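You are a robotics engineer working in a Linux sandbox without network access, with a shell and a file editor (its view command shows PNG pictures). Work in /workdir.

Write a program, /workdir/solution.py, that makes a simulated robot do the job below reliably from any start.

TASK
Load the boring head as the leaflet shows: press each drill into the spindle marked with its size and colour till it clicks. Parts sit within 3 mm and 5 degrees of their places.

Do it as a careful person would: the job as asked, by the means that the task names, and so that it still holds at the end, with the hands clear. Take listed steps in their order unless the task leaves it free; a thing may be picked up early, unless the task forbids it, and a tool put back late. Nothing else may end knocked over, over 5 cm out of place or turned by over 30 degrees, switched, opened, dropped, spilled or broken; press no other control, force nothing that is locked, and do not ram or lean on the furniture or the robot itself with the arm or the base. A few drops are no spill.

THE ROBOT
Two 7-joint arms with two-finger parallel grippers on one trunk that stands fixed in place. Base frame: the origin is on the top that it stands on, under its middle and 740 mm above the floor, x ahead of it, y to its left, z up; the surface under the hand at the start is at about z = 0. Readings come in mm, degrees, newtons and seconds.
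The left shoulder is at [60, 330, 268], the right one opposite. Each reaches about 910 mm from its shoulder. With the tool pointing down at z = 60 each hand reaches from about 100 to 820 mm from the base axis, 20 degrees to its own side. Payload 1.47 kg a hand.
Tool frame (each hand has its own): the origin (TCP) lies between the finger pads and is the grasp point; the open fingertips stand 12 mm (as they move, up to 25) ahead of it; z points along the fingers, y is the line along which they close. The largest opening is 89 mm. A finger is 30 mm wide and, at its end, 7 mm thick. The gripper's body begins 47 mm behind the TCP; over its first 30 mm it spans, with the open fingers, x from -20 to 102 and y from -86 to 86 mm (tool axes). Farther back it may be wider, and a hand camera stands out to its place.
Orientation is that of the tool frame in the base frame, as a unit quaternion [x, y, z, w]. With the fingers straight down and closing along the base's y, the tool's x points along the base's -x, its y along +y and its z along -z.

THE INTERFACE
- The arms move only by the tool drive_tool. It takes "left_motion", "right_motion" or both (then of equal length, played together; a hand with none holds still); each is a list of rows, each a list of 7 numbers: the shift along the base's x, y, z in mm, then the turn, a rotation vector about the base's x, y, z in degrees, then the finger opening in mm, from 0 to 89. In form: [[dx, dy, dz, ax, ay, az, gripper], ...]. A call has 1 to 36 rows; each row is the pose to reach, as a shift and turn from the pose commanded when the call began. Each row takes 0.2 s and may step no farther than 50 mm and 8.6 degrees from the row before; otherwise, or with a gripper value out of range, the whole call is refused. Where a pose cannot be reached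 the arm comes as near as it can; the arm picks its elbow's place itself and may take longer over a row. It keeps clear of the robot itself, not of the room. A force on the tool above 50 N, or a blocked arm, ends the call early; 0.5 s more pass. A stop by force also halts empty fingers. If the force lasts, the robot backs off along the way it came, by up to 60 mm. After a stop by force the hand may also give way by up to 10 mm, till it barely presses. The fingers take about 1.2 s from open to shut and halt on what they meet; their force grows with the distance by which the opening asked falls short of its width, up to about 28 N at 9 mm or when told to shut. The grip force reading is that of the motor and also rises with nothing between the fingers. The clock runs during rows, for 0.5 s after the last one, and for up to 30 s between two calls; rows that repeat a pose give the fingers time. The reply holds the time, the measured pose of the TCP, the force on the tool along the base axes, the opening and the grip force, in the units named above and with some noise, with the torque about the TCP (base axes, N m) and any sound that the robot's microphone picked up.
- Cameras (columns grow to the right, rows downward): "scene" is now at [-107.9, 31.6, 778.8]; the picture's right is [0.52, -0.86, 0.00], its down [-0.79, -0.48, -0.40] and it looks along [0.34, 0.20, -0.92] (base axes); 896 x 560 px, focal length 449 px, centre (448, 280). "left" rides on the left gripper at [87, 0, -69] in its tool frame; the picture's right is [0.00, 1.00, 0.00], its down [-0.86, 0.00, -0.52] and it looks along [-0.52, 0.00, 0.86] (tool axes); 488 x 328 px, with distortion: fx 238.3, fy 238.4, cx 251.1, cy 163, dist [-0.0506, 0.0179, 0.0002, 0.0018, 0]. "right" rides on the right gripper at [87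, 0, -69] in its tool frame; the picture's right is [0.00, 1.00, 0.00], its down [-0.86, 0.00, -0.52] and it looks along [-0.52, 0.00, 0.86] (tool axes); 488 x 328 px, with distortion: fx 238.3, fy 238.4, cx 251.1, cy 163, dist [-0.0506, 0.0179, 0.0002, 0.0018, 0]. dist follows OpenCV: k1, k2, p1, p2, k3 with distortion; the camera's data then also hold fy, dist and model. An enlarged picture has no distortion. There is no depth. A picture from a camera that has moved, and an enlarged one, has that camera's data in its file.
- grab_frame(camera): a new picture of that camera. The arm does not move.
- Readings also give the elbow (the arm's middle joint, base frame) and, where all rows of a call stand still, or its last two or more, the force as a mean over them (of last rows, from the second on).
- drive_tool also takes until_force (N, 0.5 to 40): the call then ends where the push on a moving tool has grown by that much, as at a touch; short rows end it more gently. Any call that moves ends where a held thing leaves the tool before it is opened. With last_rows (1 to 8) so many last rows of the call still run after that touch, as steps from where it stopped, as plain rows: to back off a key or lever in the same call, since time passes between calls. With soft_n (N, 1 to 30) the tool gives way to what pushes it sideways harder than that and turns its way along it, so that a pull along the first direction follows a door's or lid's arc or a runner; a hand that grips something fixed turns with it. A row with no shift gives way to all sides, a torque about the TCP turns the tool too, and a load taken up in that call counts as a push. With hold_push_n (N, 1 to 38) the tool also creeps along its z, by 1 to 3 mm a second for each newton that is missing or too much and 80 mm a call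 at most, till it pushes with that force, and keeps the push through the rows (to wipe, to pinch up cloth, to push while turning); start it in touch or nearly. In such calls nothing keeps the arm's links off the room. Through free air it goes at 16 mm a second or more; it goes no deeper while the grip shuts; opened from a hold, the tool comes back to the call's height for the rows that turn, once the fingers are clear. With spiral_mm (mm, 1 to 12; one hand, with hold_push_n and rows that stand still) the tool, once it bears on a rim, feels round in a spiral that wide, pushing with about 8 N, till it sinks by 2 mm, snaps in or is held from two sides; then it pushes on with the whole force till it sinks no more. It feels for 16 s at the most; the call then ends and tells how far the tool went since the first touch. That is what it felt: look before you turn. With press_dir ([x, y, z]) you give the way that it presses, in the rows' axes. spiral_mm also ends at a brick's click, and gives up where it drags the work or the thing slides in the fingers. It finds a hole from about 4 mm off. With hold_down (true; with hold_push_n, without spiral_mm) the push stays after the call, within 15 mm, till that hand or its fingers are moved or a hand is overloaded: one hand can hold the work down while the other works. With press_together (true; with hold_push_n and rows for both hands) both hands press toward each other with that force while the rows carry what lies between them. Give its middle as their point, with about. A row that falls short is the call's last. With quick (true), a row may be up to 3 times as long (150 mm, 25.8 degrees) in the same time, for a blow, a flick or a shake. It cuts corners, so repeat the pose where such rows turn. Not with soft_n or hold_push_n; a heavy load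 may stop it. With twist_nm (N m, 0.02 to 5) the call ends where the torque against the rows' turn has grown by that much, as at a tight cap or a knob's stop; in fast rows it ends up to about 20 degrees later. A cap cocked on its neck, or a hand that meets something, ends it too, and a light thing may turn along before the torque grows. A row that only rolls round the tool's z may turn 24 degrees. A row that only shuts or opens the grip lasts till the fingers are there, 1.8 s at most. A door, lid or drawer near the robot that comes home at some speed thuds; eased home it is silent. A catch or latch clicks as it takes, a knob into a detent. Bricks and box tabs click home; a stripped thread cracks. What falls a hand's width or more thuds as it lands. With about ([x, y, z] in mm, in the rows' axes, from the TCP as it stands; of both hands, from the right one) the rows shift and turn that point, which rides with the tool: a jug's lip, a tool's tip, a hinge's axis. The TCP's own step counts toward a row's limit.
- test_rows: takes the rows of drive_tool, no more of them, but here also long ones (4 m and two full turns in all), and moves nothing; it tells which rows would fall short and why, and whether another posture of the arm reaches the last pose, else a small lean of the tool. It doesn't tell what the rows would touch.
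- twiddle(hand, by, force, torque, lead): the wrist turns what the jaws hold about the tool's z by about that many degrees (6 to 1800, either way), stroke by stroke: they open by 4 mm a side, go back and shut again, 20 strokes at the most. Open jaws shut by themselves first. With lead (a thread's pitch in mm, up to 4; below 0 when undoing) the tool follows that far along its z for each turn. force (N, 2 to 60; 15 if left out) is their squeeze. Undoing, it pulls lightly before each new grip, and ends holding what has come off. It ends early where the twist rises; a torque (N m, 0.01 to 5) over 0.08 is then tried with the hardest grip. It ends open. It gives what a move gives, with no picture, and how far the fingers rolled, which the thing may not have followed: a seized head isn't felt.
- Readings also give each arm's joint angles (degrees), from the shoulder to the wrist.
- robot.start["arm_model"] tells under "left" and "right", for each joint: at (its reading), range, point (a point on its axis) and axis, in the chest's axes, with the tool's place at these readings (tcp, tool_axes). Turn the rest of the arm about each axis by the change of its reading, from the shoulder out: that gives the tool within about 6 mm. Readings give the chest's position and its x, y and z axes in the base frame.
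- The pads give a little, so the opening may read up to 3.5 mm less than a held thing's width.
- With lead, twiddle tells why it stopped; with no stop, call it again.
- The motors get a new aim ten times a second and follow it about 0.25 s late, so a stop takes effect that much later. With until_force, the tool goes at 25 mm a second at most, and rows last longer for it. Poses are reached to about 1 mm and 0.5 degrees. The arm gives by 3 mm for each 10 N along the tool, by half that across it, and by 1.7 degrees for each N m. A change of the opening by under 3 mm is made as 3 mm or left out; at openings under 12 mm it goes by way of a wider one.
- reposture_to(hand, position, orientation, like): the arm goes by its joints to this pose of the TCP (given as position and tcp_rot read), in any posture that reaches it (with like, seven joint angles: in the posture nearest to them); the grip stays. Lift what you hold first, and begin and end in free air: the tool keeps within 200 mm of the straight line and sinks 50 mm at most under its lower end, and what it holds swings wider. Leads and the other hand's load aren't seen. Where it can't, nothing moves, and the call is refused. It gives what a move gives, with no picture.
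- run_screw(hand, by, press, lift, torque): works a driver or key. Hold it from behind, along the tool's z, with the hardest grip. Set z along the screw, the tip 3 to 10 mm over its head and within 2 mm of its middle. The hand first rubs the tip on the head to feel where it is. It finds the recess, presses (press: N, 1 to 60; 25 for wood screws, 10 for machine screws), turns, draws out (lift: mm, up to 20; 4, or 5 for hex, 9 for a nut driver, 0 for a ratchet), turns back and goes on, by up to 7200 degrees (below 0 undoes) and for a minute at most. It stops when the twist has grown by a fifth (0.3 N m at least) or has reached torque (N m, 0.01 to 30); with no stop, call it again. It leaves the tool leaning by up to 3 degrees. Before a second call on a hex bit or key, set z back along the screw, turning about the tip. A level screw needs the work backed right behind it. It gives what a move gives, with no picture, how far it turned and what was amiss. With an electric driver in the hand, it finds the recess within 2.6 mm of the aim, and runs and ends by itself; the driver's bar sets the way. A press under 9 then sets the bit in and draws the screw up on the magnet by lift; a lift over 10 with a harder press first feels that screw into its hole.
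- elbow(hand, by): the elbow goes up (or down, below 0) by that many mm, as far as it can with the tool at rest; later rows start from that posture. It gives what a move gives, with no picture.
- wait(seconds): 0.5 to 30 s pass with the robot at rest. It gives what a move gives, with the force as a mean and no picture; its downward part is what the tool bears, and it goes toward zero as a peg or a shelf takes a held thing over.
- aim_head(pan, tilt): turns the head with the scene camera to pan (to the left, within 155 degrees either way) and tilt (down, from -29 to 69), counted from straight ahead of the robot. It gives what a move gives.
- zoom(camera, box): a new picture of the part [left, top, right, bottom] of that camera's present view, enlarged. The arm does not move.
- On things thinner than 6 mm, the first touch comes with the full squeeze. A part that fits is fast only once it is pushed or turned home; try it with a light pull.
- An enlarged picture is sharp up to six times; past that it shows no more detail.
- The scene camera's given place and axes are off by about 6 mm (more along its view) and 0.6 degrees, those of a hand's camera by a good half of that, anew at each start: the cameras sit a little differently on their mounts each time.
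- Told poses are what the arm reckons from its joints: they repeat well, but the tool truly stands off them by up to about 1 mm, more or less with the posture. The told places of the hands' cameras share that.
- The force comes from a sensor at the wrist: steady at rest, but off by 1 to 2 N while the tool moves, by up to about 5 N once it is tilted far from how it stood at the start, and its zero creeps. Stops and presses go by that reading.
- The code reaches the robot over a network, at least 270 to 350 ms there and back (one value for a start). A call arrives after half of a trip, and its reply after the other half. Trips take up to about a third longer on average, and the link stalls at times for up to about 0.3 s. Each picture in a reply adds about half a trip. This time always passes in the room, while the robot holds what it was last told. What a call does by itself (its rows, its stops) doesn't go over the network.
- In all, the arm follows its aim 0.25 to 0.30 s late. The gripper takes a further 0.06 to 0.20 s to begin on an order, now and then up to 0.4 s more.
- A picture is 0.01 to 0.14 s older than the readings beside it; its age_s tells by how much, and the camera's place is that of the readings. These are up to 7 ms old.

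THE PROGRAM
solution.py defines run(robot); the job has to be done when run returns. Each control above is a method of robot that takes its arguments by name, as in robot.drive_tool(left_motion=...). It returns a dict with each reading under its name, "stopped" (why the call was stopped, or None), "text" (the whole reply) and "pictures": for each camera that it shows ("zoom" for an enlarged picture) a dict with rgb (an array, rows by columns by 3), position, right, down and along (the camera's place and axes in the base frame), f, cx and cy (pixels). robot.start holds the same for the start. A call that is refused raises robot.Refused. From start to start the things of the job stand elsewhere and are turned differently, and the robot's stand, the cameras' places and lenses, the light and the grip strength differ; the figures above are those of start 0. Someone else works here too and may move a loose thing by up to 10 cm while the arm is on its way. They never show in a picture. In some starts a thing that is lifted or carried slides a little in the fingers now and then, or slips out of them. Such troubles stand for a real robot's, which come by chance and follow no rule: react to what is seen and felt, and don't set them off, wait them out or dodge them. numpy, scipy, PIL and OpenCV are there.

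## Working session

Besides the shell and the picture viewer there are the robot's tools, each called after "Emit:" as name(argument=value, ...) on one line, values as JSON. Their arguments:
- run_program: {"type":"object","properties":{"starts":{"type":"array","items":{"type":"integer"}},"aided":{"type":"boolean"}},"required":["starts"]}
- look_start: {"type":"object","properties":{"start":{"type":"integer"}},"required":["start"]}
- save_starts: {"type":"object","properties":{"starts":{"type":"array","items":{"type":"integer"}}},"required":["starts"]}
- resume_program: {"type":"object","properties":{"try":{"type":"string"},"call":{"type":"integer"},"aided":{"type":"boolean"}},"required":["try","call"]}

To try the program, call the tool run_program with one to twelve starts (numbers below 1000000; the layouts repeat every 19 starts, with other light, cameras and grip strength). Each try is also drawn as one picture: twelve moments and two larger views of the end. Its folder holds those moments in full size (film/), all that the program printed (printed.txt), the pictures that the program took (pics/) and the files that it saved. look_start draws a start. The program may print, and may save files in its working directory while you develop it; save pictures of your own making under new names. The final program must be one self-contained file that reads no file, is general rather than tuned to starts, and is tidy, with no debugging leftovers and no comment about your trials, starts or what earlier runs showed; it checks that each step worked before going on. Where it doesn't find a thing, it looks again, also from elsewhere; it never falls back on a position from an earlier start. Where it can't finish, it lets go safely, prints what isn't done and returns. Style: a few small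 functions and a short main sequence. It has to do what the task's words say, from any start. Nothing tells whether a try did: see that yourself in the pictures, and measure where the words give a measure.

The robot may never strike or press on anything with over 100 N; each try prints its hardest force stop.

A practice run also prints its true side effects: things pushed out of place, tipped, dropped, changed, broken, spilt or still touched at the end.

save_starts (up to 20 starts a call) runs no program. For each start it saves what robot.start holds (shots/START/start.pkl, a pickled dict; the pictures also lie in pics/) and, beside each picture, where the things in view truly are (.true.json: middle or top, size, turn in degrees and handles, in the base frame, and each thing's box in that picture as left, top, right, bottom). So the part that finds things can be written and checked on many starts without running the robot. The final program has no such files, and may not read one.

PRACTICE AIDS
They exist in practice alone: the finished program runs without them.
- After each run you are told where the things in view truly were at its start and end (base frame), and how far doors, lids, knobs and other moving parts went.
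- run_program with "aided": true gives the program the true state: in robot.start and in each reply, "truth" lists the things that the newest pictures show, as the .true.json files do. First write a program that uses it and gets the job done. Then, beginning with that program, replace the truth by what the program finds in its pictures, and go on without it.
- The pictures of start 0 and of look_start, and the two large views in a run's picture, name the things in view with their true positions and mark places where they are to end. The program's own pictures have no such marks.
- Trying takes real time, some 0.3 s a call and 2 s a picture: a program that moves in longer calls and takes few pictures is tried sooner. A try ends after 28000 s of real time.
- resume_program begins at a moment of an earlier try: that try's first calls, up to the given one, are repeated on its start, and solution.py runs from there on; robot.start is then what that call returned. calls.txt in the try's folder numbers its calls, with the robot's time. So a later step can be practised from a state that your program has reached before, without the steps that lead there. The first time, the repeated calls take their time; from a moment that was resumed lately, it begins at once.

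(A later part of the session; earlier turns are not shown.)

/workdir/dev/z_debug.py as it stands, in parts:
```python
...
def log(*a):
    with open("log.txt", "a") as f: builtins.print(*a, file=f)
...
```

```bash
cd /workdir/runs; cat > /workdir/dev/lg <<'E'
#!/bin/bash
# lg run pattern before after max
grep -v '^     push\|pic \|^wide' /workdir/runs/$1*/log.txt | grep -m ${5:-1} -B $3 -A $4 -- "$2" | cut -c1-260 | sed 's/\. / /g; s/  */ /g'
E
chmod +x /workdir/dev/lg; ../dev/lg 018_start57 '##' 14 0; echo; ../dev/lg 018_start58 '##' 10 0 3
```

```text
 go right 280.9 [270.1 -32.5 214.1] 1 [ 43 -38 0 164 61 36 -93]
 go left 284.6 [200.2 72.4 291.2] 1 [ 70 -77 -25 171 0 45 -126]
 confirm red 5 mm drill [ 1.5 0.2 -0 -0.8 -0.9 0 ] 0.9
 took left 20.0 20.0
 go right 301.7 [ 288.4 -438.2 328.6] 1 [ 10 -70 -23 149 -22 79 -2]
 REFUSED left [ 86 -50 -45 165 -1 20 -137.] [ 38 -48 0 164 160 -0 135.] [353 135 253.]
 REFUSED left [ 60 -48 -21 164 80 12 -2.] [ 38 -48 0 164 160 -0 135.] [353 135 253.]
 REFUSED left [ 60 -48 -21 164 80 12 -2.] [ 49 -48 -11 164 120 6 67.] [370 113 280.]
 REFUSED left [ 60 -48 -21 164 80 12 -2.] [ 45 -41 -30 147 160 -71 118.] [220 354 231.]
 REFUSED left [ 60 -48 -21 164 80 12 -2.] [ 53 -44 -25 155 120 -30 58.] [411 292 245.]
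 REFUSED left [ 60 -48 -21 164 80 12 -2.] [ 45 -41 -30 147 160 -71 -62.] [220 354 231.]
 REFUSED left [ 60 -48 -21 164 80 12 -2.] [ 53 -44 -25 155 120 -30 -32.] [411 292 245.]
 REFUSED left [ 60 -48 -21 164 80 12 -2.] [ 64 -50 -37 148 152 -77 -45.] [220 354 231.]
 REFUSED left [ 60 -48 -21 164 80 12 -2.] [ 62 -49 -29 156 116 -33 -23.] [406 265 251.]
## Spindle 2: the left hand found no way to the spindle.

 took left 19.6 20.0
 REFUSED left [ 37 0 26 133 -1 46 -26.] [ 59 -48 0 164 107 0 96.] [314 48 297.]
 REFUSED left [ 47 -24 14 148 53 24 35.] [ 59 -48 0 164 107 0 96.] [314 48 297.]
 REFUSED left [ 52 -36 7 156 80 12 66.] [ 59 -48 0 164 107 0 96.] [314 48 297.]
 REFUSED left [ 52 -36 7 156 80 12 66.] [ 69 -39 -31 146 160 -71 141.] [221 285 232.]
 REFUSED left [ 52 -36 7 156 80 12 66.] [ 61 -38 -12 151 120 -29 104.] [399 170 290.]
 REFUSED left [ 52 -36 7 156 80 12 66.] [ 69 -39 -30 146 160 -71 -39.] [221 285 232.]
 REFUSED left [ 52 -36 7 156 80 12 66.] [ 61 -38 -12 151 120 -29 14.] [399 171 290.]
 REFUSED left [ 52 -36 7 156 80 12 66.] [ 87 -49 -37 147 152 -76 -23.] [221 285 232.]
 REFUSED left [ 52 -36 7 156 80 12 66.] [ 70 -42 -15 152 116 -32 22.] [386 151 306.]
## Spindle 1: the left hand found no way to the spindle.
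--
 t 362.1 left [220.2 156.7 136.2] F [0.0, 0.9, -0.7] w 19.6 {'until_force': 6, 'err': 14.6} STOP ['stopped in row 11 (left hand): the force on the tool changed by as much as was asked']
 insert 4 left over [-0.4 0.1 14.6] [0.0, 0.9, -0.7]
 t 365.6 left [219.4 158 125.2] F [0.6, -0.1, 0.5] w 19.6 {'hold_push_n': 10, 'spiral_mm': 6, 'err': 11.1} STOP ['the left tool went since the first touch: [-1.0, 1.4, -11.1]', 'stopped in row 11 (left hand): it sank and bears again, or is held from two s
 t 373.2 left [219.4 157.7 120.4] F [-1.5, 1.8, 9.8] w 19.6 {'err': 4.4} ['heard: snap']
 pushed True 2.4 [-5.6 3 20 ]
 go left 385.0 [288.5 438.2 329 ] 1 [ 10 -70 -23 149 -22 79 -1]
 go right 392.4 [ 257.2 -222.1 176.5] 1 [ 38 -41 -1 159 -9 71 -130]
pick right red 5 mm drill [ 224.5 -252.1 10.8] 10.0 22.0 tilt 12 room 3.2
 confirm red 5 mm drill [ 0 1.2 2.3 0.1 -0 -0 ] 0.98
 took right 0.0 10.0
## Spindle 2: the right hand got no proper hold of the red 5 mm drill.
--
 confirm red 5 mm drill [-0.8 -0.4 0.3 -0.5 -2 0 ] 0.92
 took left 20.0 20.0
 go right 529.1 [ 288.7 -438.6 329.1] 1 [ 10 -70 -23 149 -22 79 -1]
 REFUSED left [ 86 -51 -46 167 -0 18 -138.] [ 57 -48 0 164 160 -0 150.] [274 51 253.]
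 REFUSED left [ 70 -49 -22 165 81 10 5.] [ 57 -48 0 164 160 -0 150.] [274 51 253.]
 REFUSED left [ 70 -49 -22 165 81 10 5.] [ 63 -48 -11 164 120 5 78.] [308 48 276.]
 REFUSED left [ 70 -49 -22 165 81 10 5.] [ 79 -37 -32 144 160 -70 -30.] [220 253 232.]
 REFUSED left [ 70 -49 -22 165 81 10 5.] [ 75 -43 -27 155 120 -30 -12.] [377 168 241.]
 REFUSED left [ 70 -49 -22 165 81 10 5.] [ 97 -46 -39 145 152 -75 -15.] [221 253 232.]
 REFUSED left [ 70 -49 -22 165 81 10 5.] [ 83 -47 -31 155 116 -32 -5.] [366 147 247.]
## Spindle 2: the left hand found no way to the spindle.
```

```bash
cd /workdir/runs; grep -v '^     push\|pic \|^wide\|seen' 018_start70/log.txt | cut -c1-230 | sed 's/\. / /g; s/  */ /g' | sed -n '8,90p'
```

```text
 go right 82.1 [ 115.2 -185.2 133.9] 1 [ 78 -18 -29 154 7 84 -160]
 go right 94.1 [ 192.1 -234.5 148.1] 1 [ 57 -77 -22 176 -22 80 26]
 go right 105.6 [ 80.3 -64.1 153 ] 1 [ 77 -53 0 175 19 45 -55]
 go right 115.4 [ 219 -161 153.] 1 [ 51 -53 -24 171 1 57 -85]
 go right 125.8 [136.1 -84.9 189.5] 1 [ 74 -39 1 156 -3 66 -44]
 go right 138.5 [ 288.2 -437.9 328.6] 1 [ 10 -70 -24 149 -22 79 -1]
 go left 145.2 [ 143.2 -122.9 210.8] 2 [ 52 -1 28 121 1 59 -11]
pick left black 8 mm drill [ 141.9 -125 39.7] 20.0 36.0 tilt 1 room 6.3
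 confirm black 8 mm drill [ 0.6 0.6 0 -0 0 -0 ] 0.72
 took left 19.9 20.0
 REFUSED left [ 52 6 29 128 -4 47 -8.] [ 92 -48 0 164 160 -0 10.] [ 76 -21 253.]
 REFUSED left [ 70 -22 16 146 78 24 1.] [ 92 -48 0 164 160 -0 10.] [ 76 -21 253.]
 go left 170.8 [169.7 235.3 230.9] 3 [112 -53 -33 151 154 -78 6]
 confirm black 8 mm drill [-0.2 -0.1 0.7 -0.2 1.5 -0 ] 0.84
 t 177.6 left [170.2 234.4 125.4] F [0.4, -0.9, -0.3] w 19.9 {'until_force': 6, 'err': 4.9} STOP ['stopped in row 17 (left hand): the force on the tool changed by as much as was asked']
 insert 0 left over [ 0.4 -0.7 4.8] [0.4, -0.9, -0.3]
 t 185.2 left [170.3 234.4 120.1] F [-1.6, -0.8, 10.0] w 19.9 {'err': 3.7} ['heard: snap']
 pushed True 2.7 [ 0.2 2.7 19.2]
 go left 201.3 [197.9 -98.3 210.8] 2 [ 48 -3 23 123 2 59 -19]
pick left black 8 mm drill [197 -99.8 39.7] 20.0 36.0 tilt 1 room 6.3
 confirm black 8 mm drill [0.7 0.4 0 0 0 0 ] 0.73
 took left 19.9 20.0
 go left 216.0 [169.7 107.5 231.2] 1 [ 63 -47 1 154 1 72 -27]
 confirm black 8 mm drill [-0.4 0.3 0.5 -0.2 1.4 -0 ] 0.88
 t 221.4 left [170 106.9 136 ] F [0.1, 0.3, 0.0] w 19.9 {'until_force': 6, 'err': 15.4} STOP ['stopped in row 10 (left hand): the force on the tool changed by as much as was asked']
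 insert 4 left over [ 0.3 -0.5 15.4] [0.1, 0.3, 0.0]
 t 225.1 left [169.6 107.8 124.2] F [0.2, -0.2, 1.1] w 19.9 {'hold_push_n': 10, 'spiral_mm': 6, 'err': 11.8} STOP ['the left tool went since the first touch: [-0.5, 1.1, -11.8]', 'stopped in row 11 (left hand): it sank and bear
 t 236.3 left [169.6 107.2 117 ] F [-1.6, 1.2, 12.6] w 19.9 {'err': 6.8} ['heard: snap']
 pushed True 0.4 [-3.6 3.9 19.6]
 REFUSED left [ 62 -48 1 160 2 66 -28.] [ 82 19 0 96 0 66 112.] [ 142 -225 211.]
 REFUSED left [ 69 -15 4 128 2 66 41.] [ 82 19 0 96 0 66 112.] [ 142 -225 211.]
 REFUSED left [ 68 2 9 112 0 66 77.] [ 82 19 0 96 0 66 112.] [ 142 -225 211.]
 REFUSED left [ 68 2 9 112 0 66 77.] [ 60 20 25 96 -9 66 118.] [ 142 -225 211.]
 REFUSED left [ 68 2 9 112 0 66 77.] [103 20 -25 96 9 66 105.] [ 142 -225 211.]
 REFUSED left [ 83 11 -5 104 4 67 92.] [103 20 -25 96 9 66 105.] [ 142 -225 211.]
 REFUSED left [ 83 11 -5 104 4 67 92.] [ 82 20 0 100 0 60 112.] [ 142 -225 171.]
 REFUSED left [ 83 11 -5 104 4 67 92.] [103 22 -25 100 11 61 105.] [ 142 -225 171.]
 REFUSED left [ 83 11 -5 104 4 67 92.] [ 60 22 25 100 -11 61 119.] [ 142 -225 171.]
 REFUSED left [ 83 11 -5 104 4 67 92.] [ 82 22 0 102 0 56 112.] [ 142 -225 141.]
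 REFUSED left [ 83 11 -5 104 4 67 92.] [103 24 -25 102 12 57 104.] [ 142 -225 141.]
 REFUSED left [ 83 11 -5 104 4 67 92.] [ 60 24 25 102 -12 57 120.] [ 142 -225 141.]
 REFUSED left [ 83 11 -5 104 4 67 92.] [ 82 18 0 96 0 66 142.] [ 142 -225 211.]
 REFUSED left [ 83 11 -5 104 4 67 92.] [103 20 -25 96 9 66 135.] [ 142 -225 211.]
 REFUSED left [ 83 11 -5 104 4 67 92.] [ 60 20 25 96 -9 66 148.] [ 142 -225 211.]
 REFUSED left [ 83 11 -5 104 4 67 92.] [ 82 20 0 100 0 60 142.] [ 142 -225 171.]
 REFUSED left [ 83 11 -5 104 4 67 92.] [103 22 -25 100 11 61 135.] [ 142 -225 171.]
 REFUSED left [ 83 11 -5 104 4 67 92.] [ 60 22 25 100 -11 61 149.] [ 142 -225 171.]
 REFUSED left [ 83 11 -5 104 4 67 92.] [ 82 22 0 102 0 56 142.] [ 142 -225 141.]
 REFUSED left [ 83 11 -5 104 4 67 92.] [103 24 -25 102 12 57 134.] [ 142 -225 141.]
 REFUSED left [ 83 11 -5 104 4 67 92.] [ 60 24 25 102 -12 57 150.] [ 142 -225 141.]
 go left 265.8 [288.8 438.3 329.3] 2 [ 10 -70 -23 149 -22 79 -2]
 REFUSED left [ 79 -48 2 131 1 97 110.] [ 82 19 0 96 0 66 112.] [ 142 -225 211.]
 REFUSED left [ 74 -15 6 113 2 82 110.] [ 82 19 0 96 0 66 112.] [ 142 -225 211.]
 REFUSED left [ 73 2 8 104 0 74 111.] [ 82 19 0 96 0 66 112.] [ 142 -225 211.]
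 REFUSED left [ 73 2 8 104 0 74 111.] [ 60 20 25 96 -9 66 118.] [ 142 -225 211.]
 REFUSED left [ 73 2 8 104 0 74 111.] [103 20 -25 96 9 66 105.] [ 142 -225 211.]
 REFUSED left [ 86 11 -6 100 4 70 108.] [103 20 -25 96 9 66 105.] [ 142 -225 211.]
 REFUSED left [ 86 11 -6 100 4 70 108.] [ 82 20 0 100 0 60 112.] [ 142 -225 171.]
 REFUSED left [ 86 11 -6 100 4 70 108.] [103 22 -25 100 11 61 105.] [ 142 -225 171.]
 REFUSED left [ 86 11 -6 100 4 70 108.] [ 60 22 25 100 -11 61 119.] [ 142 -225 171.]
 REFUSED left [ 86 11 -6 100 4 70 108.] [ 73 17 9 100 -3 65 113.] [ 144 -207 203.]
 REFUSED left [ 86 11 -6 100 4 70 108.] [ 82 22 0 102 0 56 112.] [ 142 -225 141.]
 REFUSED left [ 86 11 -6 100 4 70 108.] [103 24 -25 102 12 57 104.] [ 142 -225 141.]
 REFUSED left [ 86 11 -6 100 4 70 108.] [ 60 24 25 102 -12 57 120.] [ 142 -225 141.]
 REFUSED left [ 86 11 -6 100 4 70 108.] [ 73 18 9 101 -4 63 114.] [ 146 -207 187.]
 REFUSED left [ 86 11 -6 100 4 70 108.] [ 82 18 0 96 0 66 142.] [ 142 -225 211.]
 REFUSED left [ 86 11 -6 100 4 70 108.] [103 20 -25 96 9 66 135.] [ 142 -225 211.]
 REFUSED left [ 86 11 -6 100 4 70 108.] [ 60 20 25 96 -9 66 148.] [ 142 -225 211.]
 REFUSED left [ 73 16 10 98 -2 68 128.] [ 60 20 25 96 -9 66 148.] [ 142 -225 211.]
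 REFUSED left [ 73 16 10 98 -2 68 128.] [ 82 20 0 100 0 60 142.] [ 142 -225 171.]
 REFUSED left [ 73 16 10 98 -2 68 128.] [ 60 22 25 100 -11 61 149.] [ 142 -225 171.]
 REFUSED left [ 73 16 10 98 -2 68 128.] [103 22 -25 100 11 61 135.] [ 142 -225 171.]
 REFUSED left [ 73 16 10 98 -2 68 128.] [ 88 19 -8 99 4 64 131.] [ 139 -215 190.]
 REFUSED left [ 73 16 10 98 -2 68 128.] [ 82 22 0 102 0 56 142.] [ 142 -225 141.]
 REFUSED left [ 73 16 10 98 -2 68 128.] [ 60 24 25 102 -12 57 150.] [ 142 -225 141.]
 REFUSED left [ 73 16 10 98 -2 68 128.] [103 24 -25 102 12 57 134.] [ 142 -225 141.]
 REFUSED left [ 73 16 10 98 -2 68 128.] [ 88 20 -8 100 5 62 131.] [ 137 -216 174.]
 go left 293.9 [289 438 329.1] 2 [ 10 -70 -24 149 -22 79 -1]
 REFUSED right [ 2 -48 -2 165 -103 2 89.] [ -22 -56 33 156 -152 -77 142.] [ 142 -225 211.]
 REFUSED right [ -10 -53 16 160 -127 -38 115.] [ -22 -56 33 156 -152 -77 142.] [ 142 -225 211.]
 REFUSED right [ -10 -53 16 160 -127 -38 115.] [ -13 -50 34 160 -152 -67 149.] [ 142 -225 171.]
 REFUSED right [ -10 -53 16 160 -127 -38 115.] [ -8 -44 35 163 -152 -59 153.] [ 142 -225 141.]
 REFUSED right [ -10 -53 16 160 -127 -38 115.] [ -1 -46 26 154 -160 -70 131.] [ 142 -225 211.]
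```

```bash
cd /workdir/runs; grep -v '^     push\|pic \|^wide\|seen' 018_start59/log.txt | cut -c1-210 | sed 's/\. / /g; s/  */ /g; s/the force on the tool changed by as much as was asked//' | head -150; ls 018_start59/film
```

```text
 go left 7.2 [288.9 437.9 328.8] 1 [ 10 -70 -23 149 -22 79 -1]
 go right 12.2 [ 288.6 -437.9 328.8] 1 [ 10 -70 -24 149 -22 79 -1]
 go left 45.8 [213.9 243.9 225.9] 1 [ -3 -48 26 151 13 94 160]
head [220.4 290.2 -0.3] -0.2 [(0.9785714, 1.0), (1.0, 1.0)]
 go left 62.0 [289 438.2 328.9] 1 [ 10 -70 -24 149 -22 79 -1]
 go right 65.2 [205 46.8 164.7] 1 [ 52 -12 25 142 -21 46 91]
block [219.6 0.1 0 ] -0.2 [(0.9007042, 0.9838709677419355), (0.8583233, 0.9758064516129032)]
 go right 81.5 [116 -3.2 151.9] 1 [ 93 -26 -23 156 14 44 -88]
 go right 93.7 [ 287.3 -117.2 150.5] 1 [ 56 -28 -24 157 12 48 -94]
 go right 105.3 [275.6 10.9 151.8] 2 [ 70 -4 -21 135 22 55 -115]
 go right 118.3 [132.1 7.7 189.6] 1 [ 80 -20 1 143 -5 59 -67]
 go right 135.3 [ 288.5 -438 328.5] 1 [ 13 -72 -24 149 -24 80 1]
 go left 139.6 [248 49 211.1] 1 [ 28 -27 26 143 13 63 -45]
pick left black 8 mm drill [248.1 49.9 40.3] 20.0 36.0 tilt 0 room 7.0
 confirm black 8 mm drill [ 0.1 -0.2 0 0 -0 0 ] 0.8
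 took left 20.1 20.0
 REFUSED left [ 28 -20 28 151 12 48 -43.] [ 33 -48 0 164 107 0 66.] [412 189 298.]
 REFUSED left [ 30 -34 15 157 60 24 11.] [ 33 -48 0 164 107 0 66.] [412 189 298.]
 REFUSED left [ 31 -48 0 164 54 0 42.] [ 22 -48 0 164 107 0 74.] [433 260 298.]
 go left 164.7 [220.7 386.7 231.3] 3 [ 31 -37 -30 145 161 -70 103]
 confirm black 8 mm drill [-0.2 -0.2 -0.9 0.1 0.7 -0 ] 0.88
 t 170.5 left [220.4 386.5 135.3] F [-0.3, 0.3, -0.9] w 19.5 {'until_force': 6, 'err': 13.4} STOP ['stopped in row 11 (left hand): ']
 insert 0 left over [-0.4 0.2 13.4] [-0.3, 0.3, -0.9]
 t 174.1 left [220.6 386.6 124.4] F [-0.3, 0.3, 1.0] w 19.5 {'hold_push_n': 10, 'spiral_mm': 6, 'err': 10.9} STOP ['the left tool went since the first touch: [0.0, 0.0, -7.2]', 'stopped in row 11 (left hand)
 t 179.4 left [220.6 386.7 121.4] F [-2.1, -0.5, 9.9] w 19.5 {'err': 3.0} ['heard: snap']
 pushed True 2.3 [-3.1 -1.9 21.1]
 go left 199.6 [194.5 23.8 211.8] 3 [ 40 -28 24 144 12 63 -35]
pick left black 8 mm drill [192.9 24.9 40.7] 20.0 36.0 tilt 1 room 7.1
 confirm black 8 mm drill [ 0.1 -0.5 0 0 0 -0 ] 0.84
 took left 20.1 20.0
 REFUSED left [ 40 -20 27 151 12 48 -34.] [ 55 -48 0 164 160 -0 148.] [281 56 253.]
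 REFUSED left [ 46 -34 14 158 86 25 58.] [ 55 -48 0 164 160 -0 148.] [281 56 253.]
 go left 224.9 [220 258.3 230.9] 2 [ 73 -35 -29 144 162 -69 145]
 confirm black 8 mm drill [-0.4 0.1 0.1 0.3 1.2 0 ] 0.85
 t 232.0 left [220.3 259.1 125.7] F [0.5, -0.6, -0.1] w 20.1 {'until_force': 6, 'err': 5.4} STOP ['stopped in row 17 (left hand): ']
 insert 4 left over [0.1 0.7 5.4] [0.5, -0.6, -0.1]
 t 239.8 left [220.2 258.9 121 ] F [-0.2, 1.8, 9.8] w 20.1 {'err': 4.3} ['heard: snap']
 pushed True 3.9 [-2.7 0.2 19.8]
 go left 260.4 [288.2 438 329.1] 3 [ 10 -71 -23 149 -22 79 -1]
 go right 265.0 [150.9 -16.7 173.3] 1 [ 37 -18 25 142 26 68 43]
pick right red 5 mm drill [124.5 -18.7 11 ] 10.0 22.0 tilt 20 room 16.2
 confirm red 5 mm drill [ 0 0.1 -0 0.6 0 0 ] 0.95
 took right 9.9 10.0
 go right 282.0 [ 295.2 -199.1 142.3] 1 [ 23 -17 0 148 8 68 18]
 t 287.8 right [ 295.7 -200.2 32.5] F [-0.1, -0.2, 0.3] w 9.9 {'until_force': 4, 'err': 3.2} STOP ['stopped in row 12 (right hand): ']
put down [ 320 -199.9 10.7]
 go right 296.4 [ 313.2 -154 152.6] 1 [ 61 -40 -22 166 -41 44 71]
 go right 306.5 [ 293 -202.3 181.3] 1 [ 53 -43 -23 158 -17 63 43]
pick right red 5 mm drill [ 320.5 -202.5 11.6] 10.0 22.0 tilt 0 room 52.8
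 confirm red 5 mm drill [-0 0.1 0 -0.1 -0 0 ] 1.0
 took right 9.6 10.0
 t 322.8 right [ 274.1 -151.4 118.3] F [-0.1, -0.6, 0.2] w 0.0 {'off': 110.0} STOP ['stopped (right hand): the held thing left the tool']
 go right 326.4 [ 290.6 -102.2 155.2] 1 [ 26 -34 0 169 65 44 -114]
## Spindle 2: the red 5 mm drill slipped in the right hand.
 go right 333.4 [ 288.9 -437.8 329.4] 1 [ 10 -70 -23 149 -22 80 -1]
 go right 353.3 [288.2 -82.2 152.6] 1 [ 31 -31 26 161 -6 36 60]
 go right 363.4 [269.6 100.8 160.4] 1 [ 64 3 6 128 -27 45 89]
 go right 377.4 [ 281 -152.9 178.8] 1 [ 38 -35 1 156 0 59 -13]
pick right red 5 mm drill [ 298.2 -132.1 10.1] 10.0 22.0 tilt 0 room 19.4
 confirm red 5 mm drill [-0 0.2 -0.2 0.1 -0 -0 ] 1.0
 took right 9.9 10.0
 go right 394.7 [ 289.8 -102 155.5] 1 [ 50 -38 -25 171 49 32 -102]
 go right 399.1 [269.7 -32.1 215.6] 1 [ 68 -42 -24 167 34 24 -73]
 go left 402.8 [199.2 71.6 291.7] 1 [ 70 -77 -25 171 -1 45 -124]
 confirm red 5 mm drill [ 0.5 0.4 0.6 -1.1 -1.7 -0 ] 0.96
 took left 19.5 20.0
 go right 420.3 [ 288.7 -437.6 328.6] 1 [ 10 -70 -23 149 -22 79 -1]
 REFUSED left [ 86 -51 -46 166 -2 19 -137.] [ 38 -48 0 164 160 -0 134.] [354 137 253.]
 REFUSED left [ 60 -49 -22 165 79 11 -1.] [ 38 -48 0 164 160 -0 134.] [354 137 253.]
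 REFUSED left [ 60 -49 -22 165 79 11 -1.] [ 49 -48 -11 164 120 5 67.] [371 118 278.]
 REFUSED left [ 60 -49 -22 165 79 11 -1.] [ 24 -48 0 164 160 -0 118.] [391 212 253.]
 REFUSED left [ 60 -49 -22 165 79 11 -1.] [ 42 -48 -11 164 120 5 58.] [394 156 278.]
 go left 434.2 [221 354.6 231 ] 2 [ 45 -40 -30 146 160 -71 -62]
 confirm red 5 mm drill [ 0.1 -0.3 -1.5 0 -0.5 0 ] 0.75
 t 441.0 left [220 354.5 127.1] F [0.1, -0.9, -1.2] w 19.5 {'until_force': 6, 'err': 5.7} STOP ['stopped in row 17 (left hand): ']
 insert 1 left over [-0.8 0.3 5.6] [0.1, -0.9, -1.2]
 t 449.0 left [220.4 354.3 122.3] F [-2.8, -0.7, 9.9] w 19.5 {'err': 4.4} ['heard: snap']
 pushed True 3.9 [-3.5 -1.1 18.7]
 go left 476.6 [288.4 438.5 328.4] 3 [ 10 -70 -24 149 -22 79 -2]
 go right 482.8 [298 59.7 173.7] 1 [ 56 1 2 125 0 54 -135]
pick right red 5 mm drill [284.6 63.5 11.1] 69.0 81.0 tilt 0 room 0.1
 confirm red 5 mm drill [ 0 -0.1 0.3 -0.1 0 0 ] 0.95
 took right 68.8 69.0
 go right 504.5 [427.5 -76.4 125.9] 2 [ 23 10 1 123 28 60 -128]
 t 508.9 right [427.4 -76 24.2] F [-0.5, -0.5, 0.6] w 68.8 {'until_force': 4, 'err': 10.6} STOP ['stopped in row 9 (right hand): ']
put down [420.4 -59.3 18.1]
 go right 524.1 [ 438.8 -114.8 156.4] 2 [ 7 -1 23 131 1 50 149]
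 go right 536.1 [466.7 -70.9 177.2] 2 [ 27 8 0 116 13 60 156]
pick right red 5 mm drill [423 -64.3 11.3] 10.0 22.0 tilt 12 room 8.5
 confirm red 5 mm drill [ 0 -0.2 -0.2 -0.1 0 -0 ] 0.98
 took right 9.6 10.0
 go right 557.8 [265.2 -33.5 214.3] 2 [ 57 -44 1 172 60 13 -82]
 go right 562.2 [315 -92.3 323.5] 1 [ 28 -53 -1 158 43 48 -79]
 go left 566.2 [250.4 22.2 390.6] 1 [ 79 -56 -25 148 2 46 -136]
 confirm red 5 mm drill [-1.6 0.4 -0.1 -1.4 -2.9 -0 ] 0.94
 took left 20.1 20.0
 go right 583.7 [ 288.5 -437.5 328.9] 1 [ 10 -70 -23 149 -22 79 -1]
 REFUSED left [ 95 -40 -44 143 8 30 -149.] [ 59 -48 0 164 160 -0 156.] [261 41 253.]
 REFUSED left [ 74 -43 -20 153 85 17 4.] [ 59 -48 0 164 160 -0 156.] [261 41 253.]
 REFUSED left [ 74 -43 -20 153 85 17 4.] [ 67 -46 -10 158 122 9 80.] [296 3 324.]
 REFUSED left [ 74 -43 -20 153 85 17 4.] [ 46 -48 0 164 160 -0 140.] [322 95 253.]
 REFUSED left [ 74 -43 -20 153 85 17 4.] [ 60 -46 -10 158 122 9 72.] [332 33 324.]
 go left 600.9 [220.3 290.4 230.5] 3 [ 66 -40 -30 146 160 -70 -41]
 confirm red 5 mm drill [ 0.2 0.2 -0.1 0 -0.8 -0 ] 0.74
 t 606.7 left [220.7 290.7 135.4] F [-0.6, -1.0, -0.2] w 19.5 {'until_force': 6, 'err': 14.4} STOP ['stopped in row 11 (left hand): ']
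 insert 3 left over [-0.1 -0.1 14.4] [-0.6, -1.0, -0.2]
 t 616.3 left [220.4 288.2 124.3] F [0.0, -1.0, 0.3] w 19.5 {'hold_push_n': 10, 'spiral_mm': 6, 'err': 11.4} STOP ['the left tool went since the first touch: [0.0, -2.6, -2.3]', 'stopped in row 11 (left hand
 t 624.1 left [220.5 288.7 119.5] F [-0.8, 3.1, 14.3] w 19.5 {'err': 4.3} ['heard: snap']
 pushed True 2.3 [-1.8 2.4 20.1]
 go left 641.0 [288.4 438.1 328.4] 2 [ 10 -70 -23 149 -22 79 -1]
 go right 649.4 [144.4 143.5 172.7] 2 [ 78 6 2 120 0 55 -104]
pick right black 5 mm drill [151.6 150.6 10.1] 69.0 81.0 tilt 0 room 4.5
 confirm black 5 mm drill [ 0 0.2 -0.2 -0.6 -0 -0 ] 1.0
 took right 68.8 69.0
 go right 669.2 [414.9 -64.5 134.8] 2 [ 48 9 -23 124 33 62 -130]
 t 674.1 right [414.8 -64.8 27.3] F [-0.7, -0.6, 0.4] w 68.8 {'until_force': 4, 'err': 4.8} STOP ['stopped in row 11 (right hand): ']
put down [420.2 -60.5 12.2]
 go right 688.9 [ 439.1 -115.7 150.5] 2 [ 8 -1 22 131 0 50 150]
 go right 704.2 [465 -66 176.5] 2 [ 10 9 19 116 10 60 -21]
pick right black 5 mm drill [420.3 -60.7 11.1] 10.0 22.0 tilt 12 room 4.1
 confirm black 5 mm drill [ 0 0 0.4 0.2 -0 0 ] 0.88
 took right 9.9 10.0
 go right 726.0 [266.4 -33.4 213.7] 2 [ 57 -44 0 172 61 14 98]
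 go right 729.9 [315.9 -94.1 324 ] 1 [ 26 -53 1 158 45 50 100]
 go left 733.8 [251.1 20.4 390.9] 1 [ 79 -56 -25 147 3 46 -137]
 confirm black 5 mm drill [-1 0.6 -0.4 -1.5 1.1 -0 ] 0.85
 took left 19.5 20.0
 go right 751.8 [ 289.1 -437.9 329.3] 1 [ 11 -70 -23 149 -22 80 -1]
 REFUSED left [ 93 -36 -41 139 8 35 -147.] [ 49 -48 0 164 160 -0 146.] [309 81 253.]
 REFUSED left [ 68 -41 -19 151 84 20 -1.] [ 49 -48 0 164 160 -0 146.] [309 81 253.]
 go left 768.2 [220.2 322.4 230.4] 2 [ 76 -50 -37 149 152 -77 147]
 confirm black 5 mm drill [ 0 0.5 -5.4 -0.3 0.6 0 ] 0.67
 t 774.9 left [219.9 323.1 133.3] F [0.4, -0.2, -0.6] w 19.5 {'until_force': 6, 'err': 7.3} STOP ['stopped in row 16 (left hand): ']
 insert 2 left over [-0 0.4 7.2] [0.4, -0.2, -0.6]
## Spindle 3: the black 5 mm drill did not go into its spindle.
 REFUSED left [ 56 -48 0 164 107 0 140.] [ 72 -48 0 164 0 0 130.] [187 -65 386.]
 REFUSED left [ 56 -48 0 164 107 0 140.] [ 64 -48 0 164 54 0 135.] [288 -6 358.]
 go left 792.5 [407.1 -72.4 138.7] 3 [ 89 38 -24 96 -40 79 130]
 t 801.2 left [406.6 -73.1 31.5] F [0.4, -0.9, -0.3] w 4.7 {'until_force': 4, 'err': 5.7} STOP ['stopped in row 32 (left hand): ']
## Spindle 3: the black 5 mm drill slipped in the left hand.
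 go left 807.2 [ 386.4 -153 139 ] 1 [ 90 53 -24 71 -33 89 124]
 t 816.1 left [ 387.2 -153 30.2] F [0.5, -0.3, 0.2] w 4.7 {'until_force': 4, 'err': 4.4} STOP ['stopped in row 32 (left hand): ']
put down [ 400.2 -140.1 19.9]
 go left 826.7 [288.2 438 329.3] 2 [ 10 -71 -23 149 -22 79 -1]
 go right 848.6 [389.6 -86.8 153.9] 1 [ 16 -16 25 151 -14 29 52]
 go right 858.6 [ 427.5 -106.3 179.5] 1 [ 28 -4 4 130 0 54 -16]
pick right black 5 mm drill [ 408.4 -126.1 10.4] 10.0 22.0 tilt 0 room 67.0
 confirm black 5 mm drill [ 0 -0.2 0.5 -0 0 0 ] 0.91
 took right 9.6 10.0
 go right 876.0 [ 289.8 -102.9 154.1] 1 [ 26 -34 0 169 66 44 66]
00_0s.png
01_68s.png
02_118s.png
03_183s.png
04_260s.png
05_326s.png
06_441s.png
07_556s.png
08_775s.png
09_1022s.png
10_1124s.png
11_1272s.png
```

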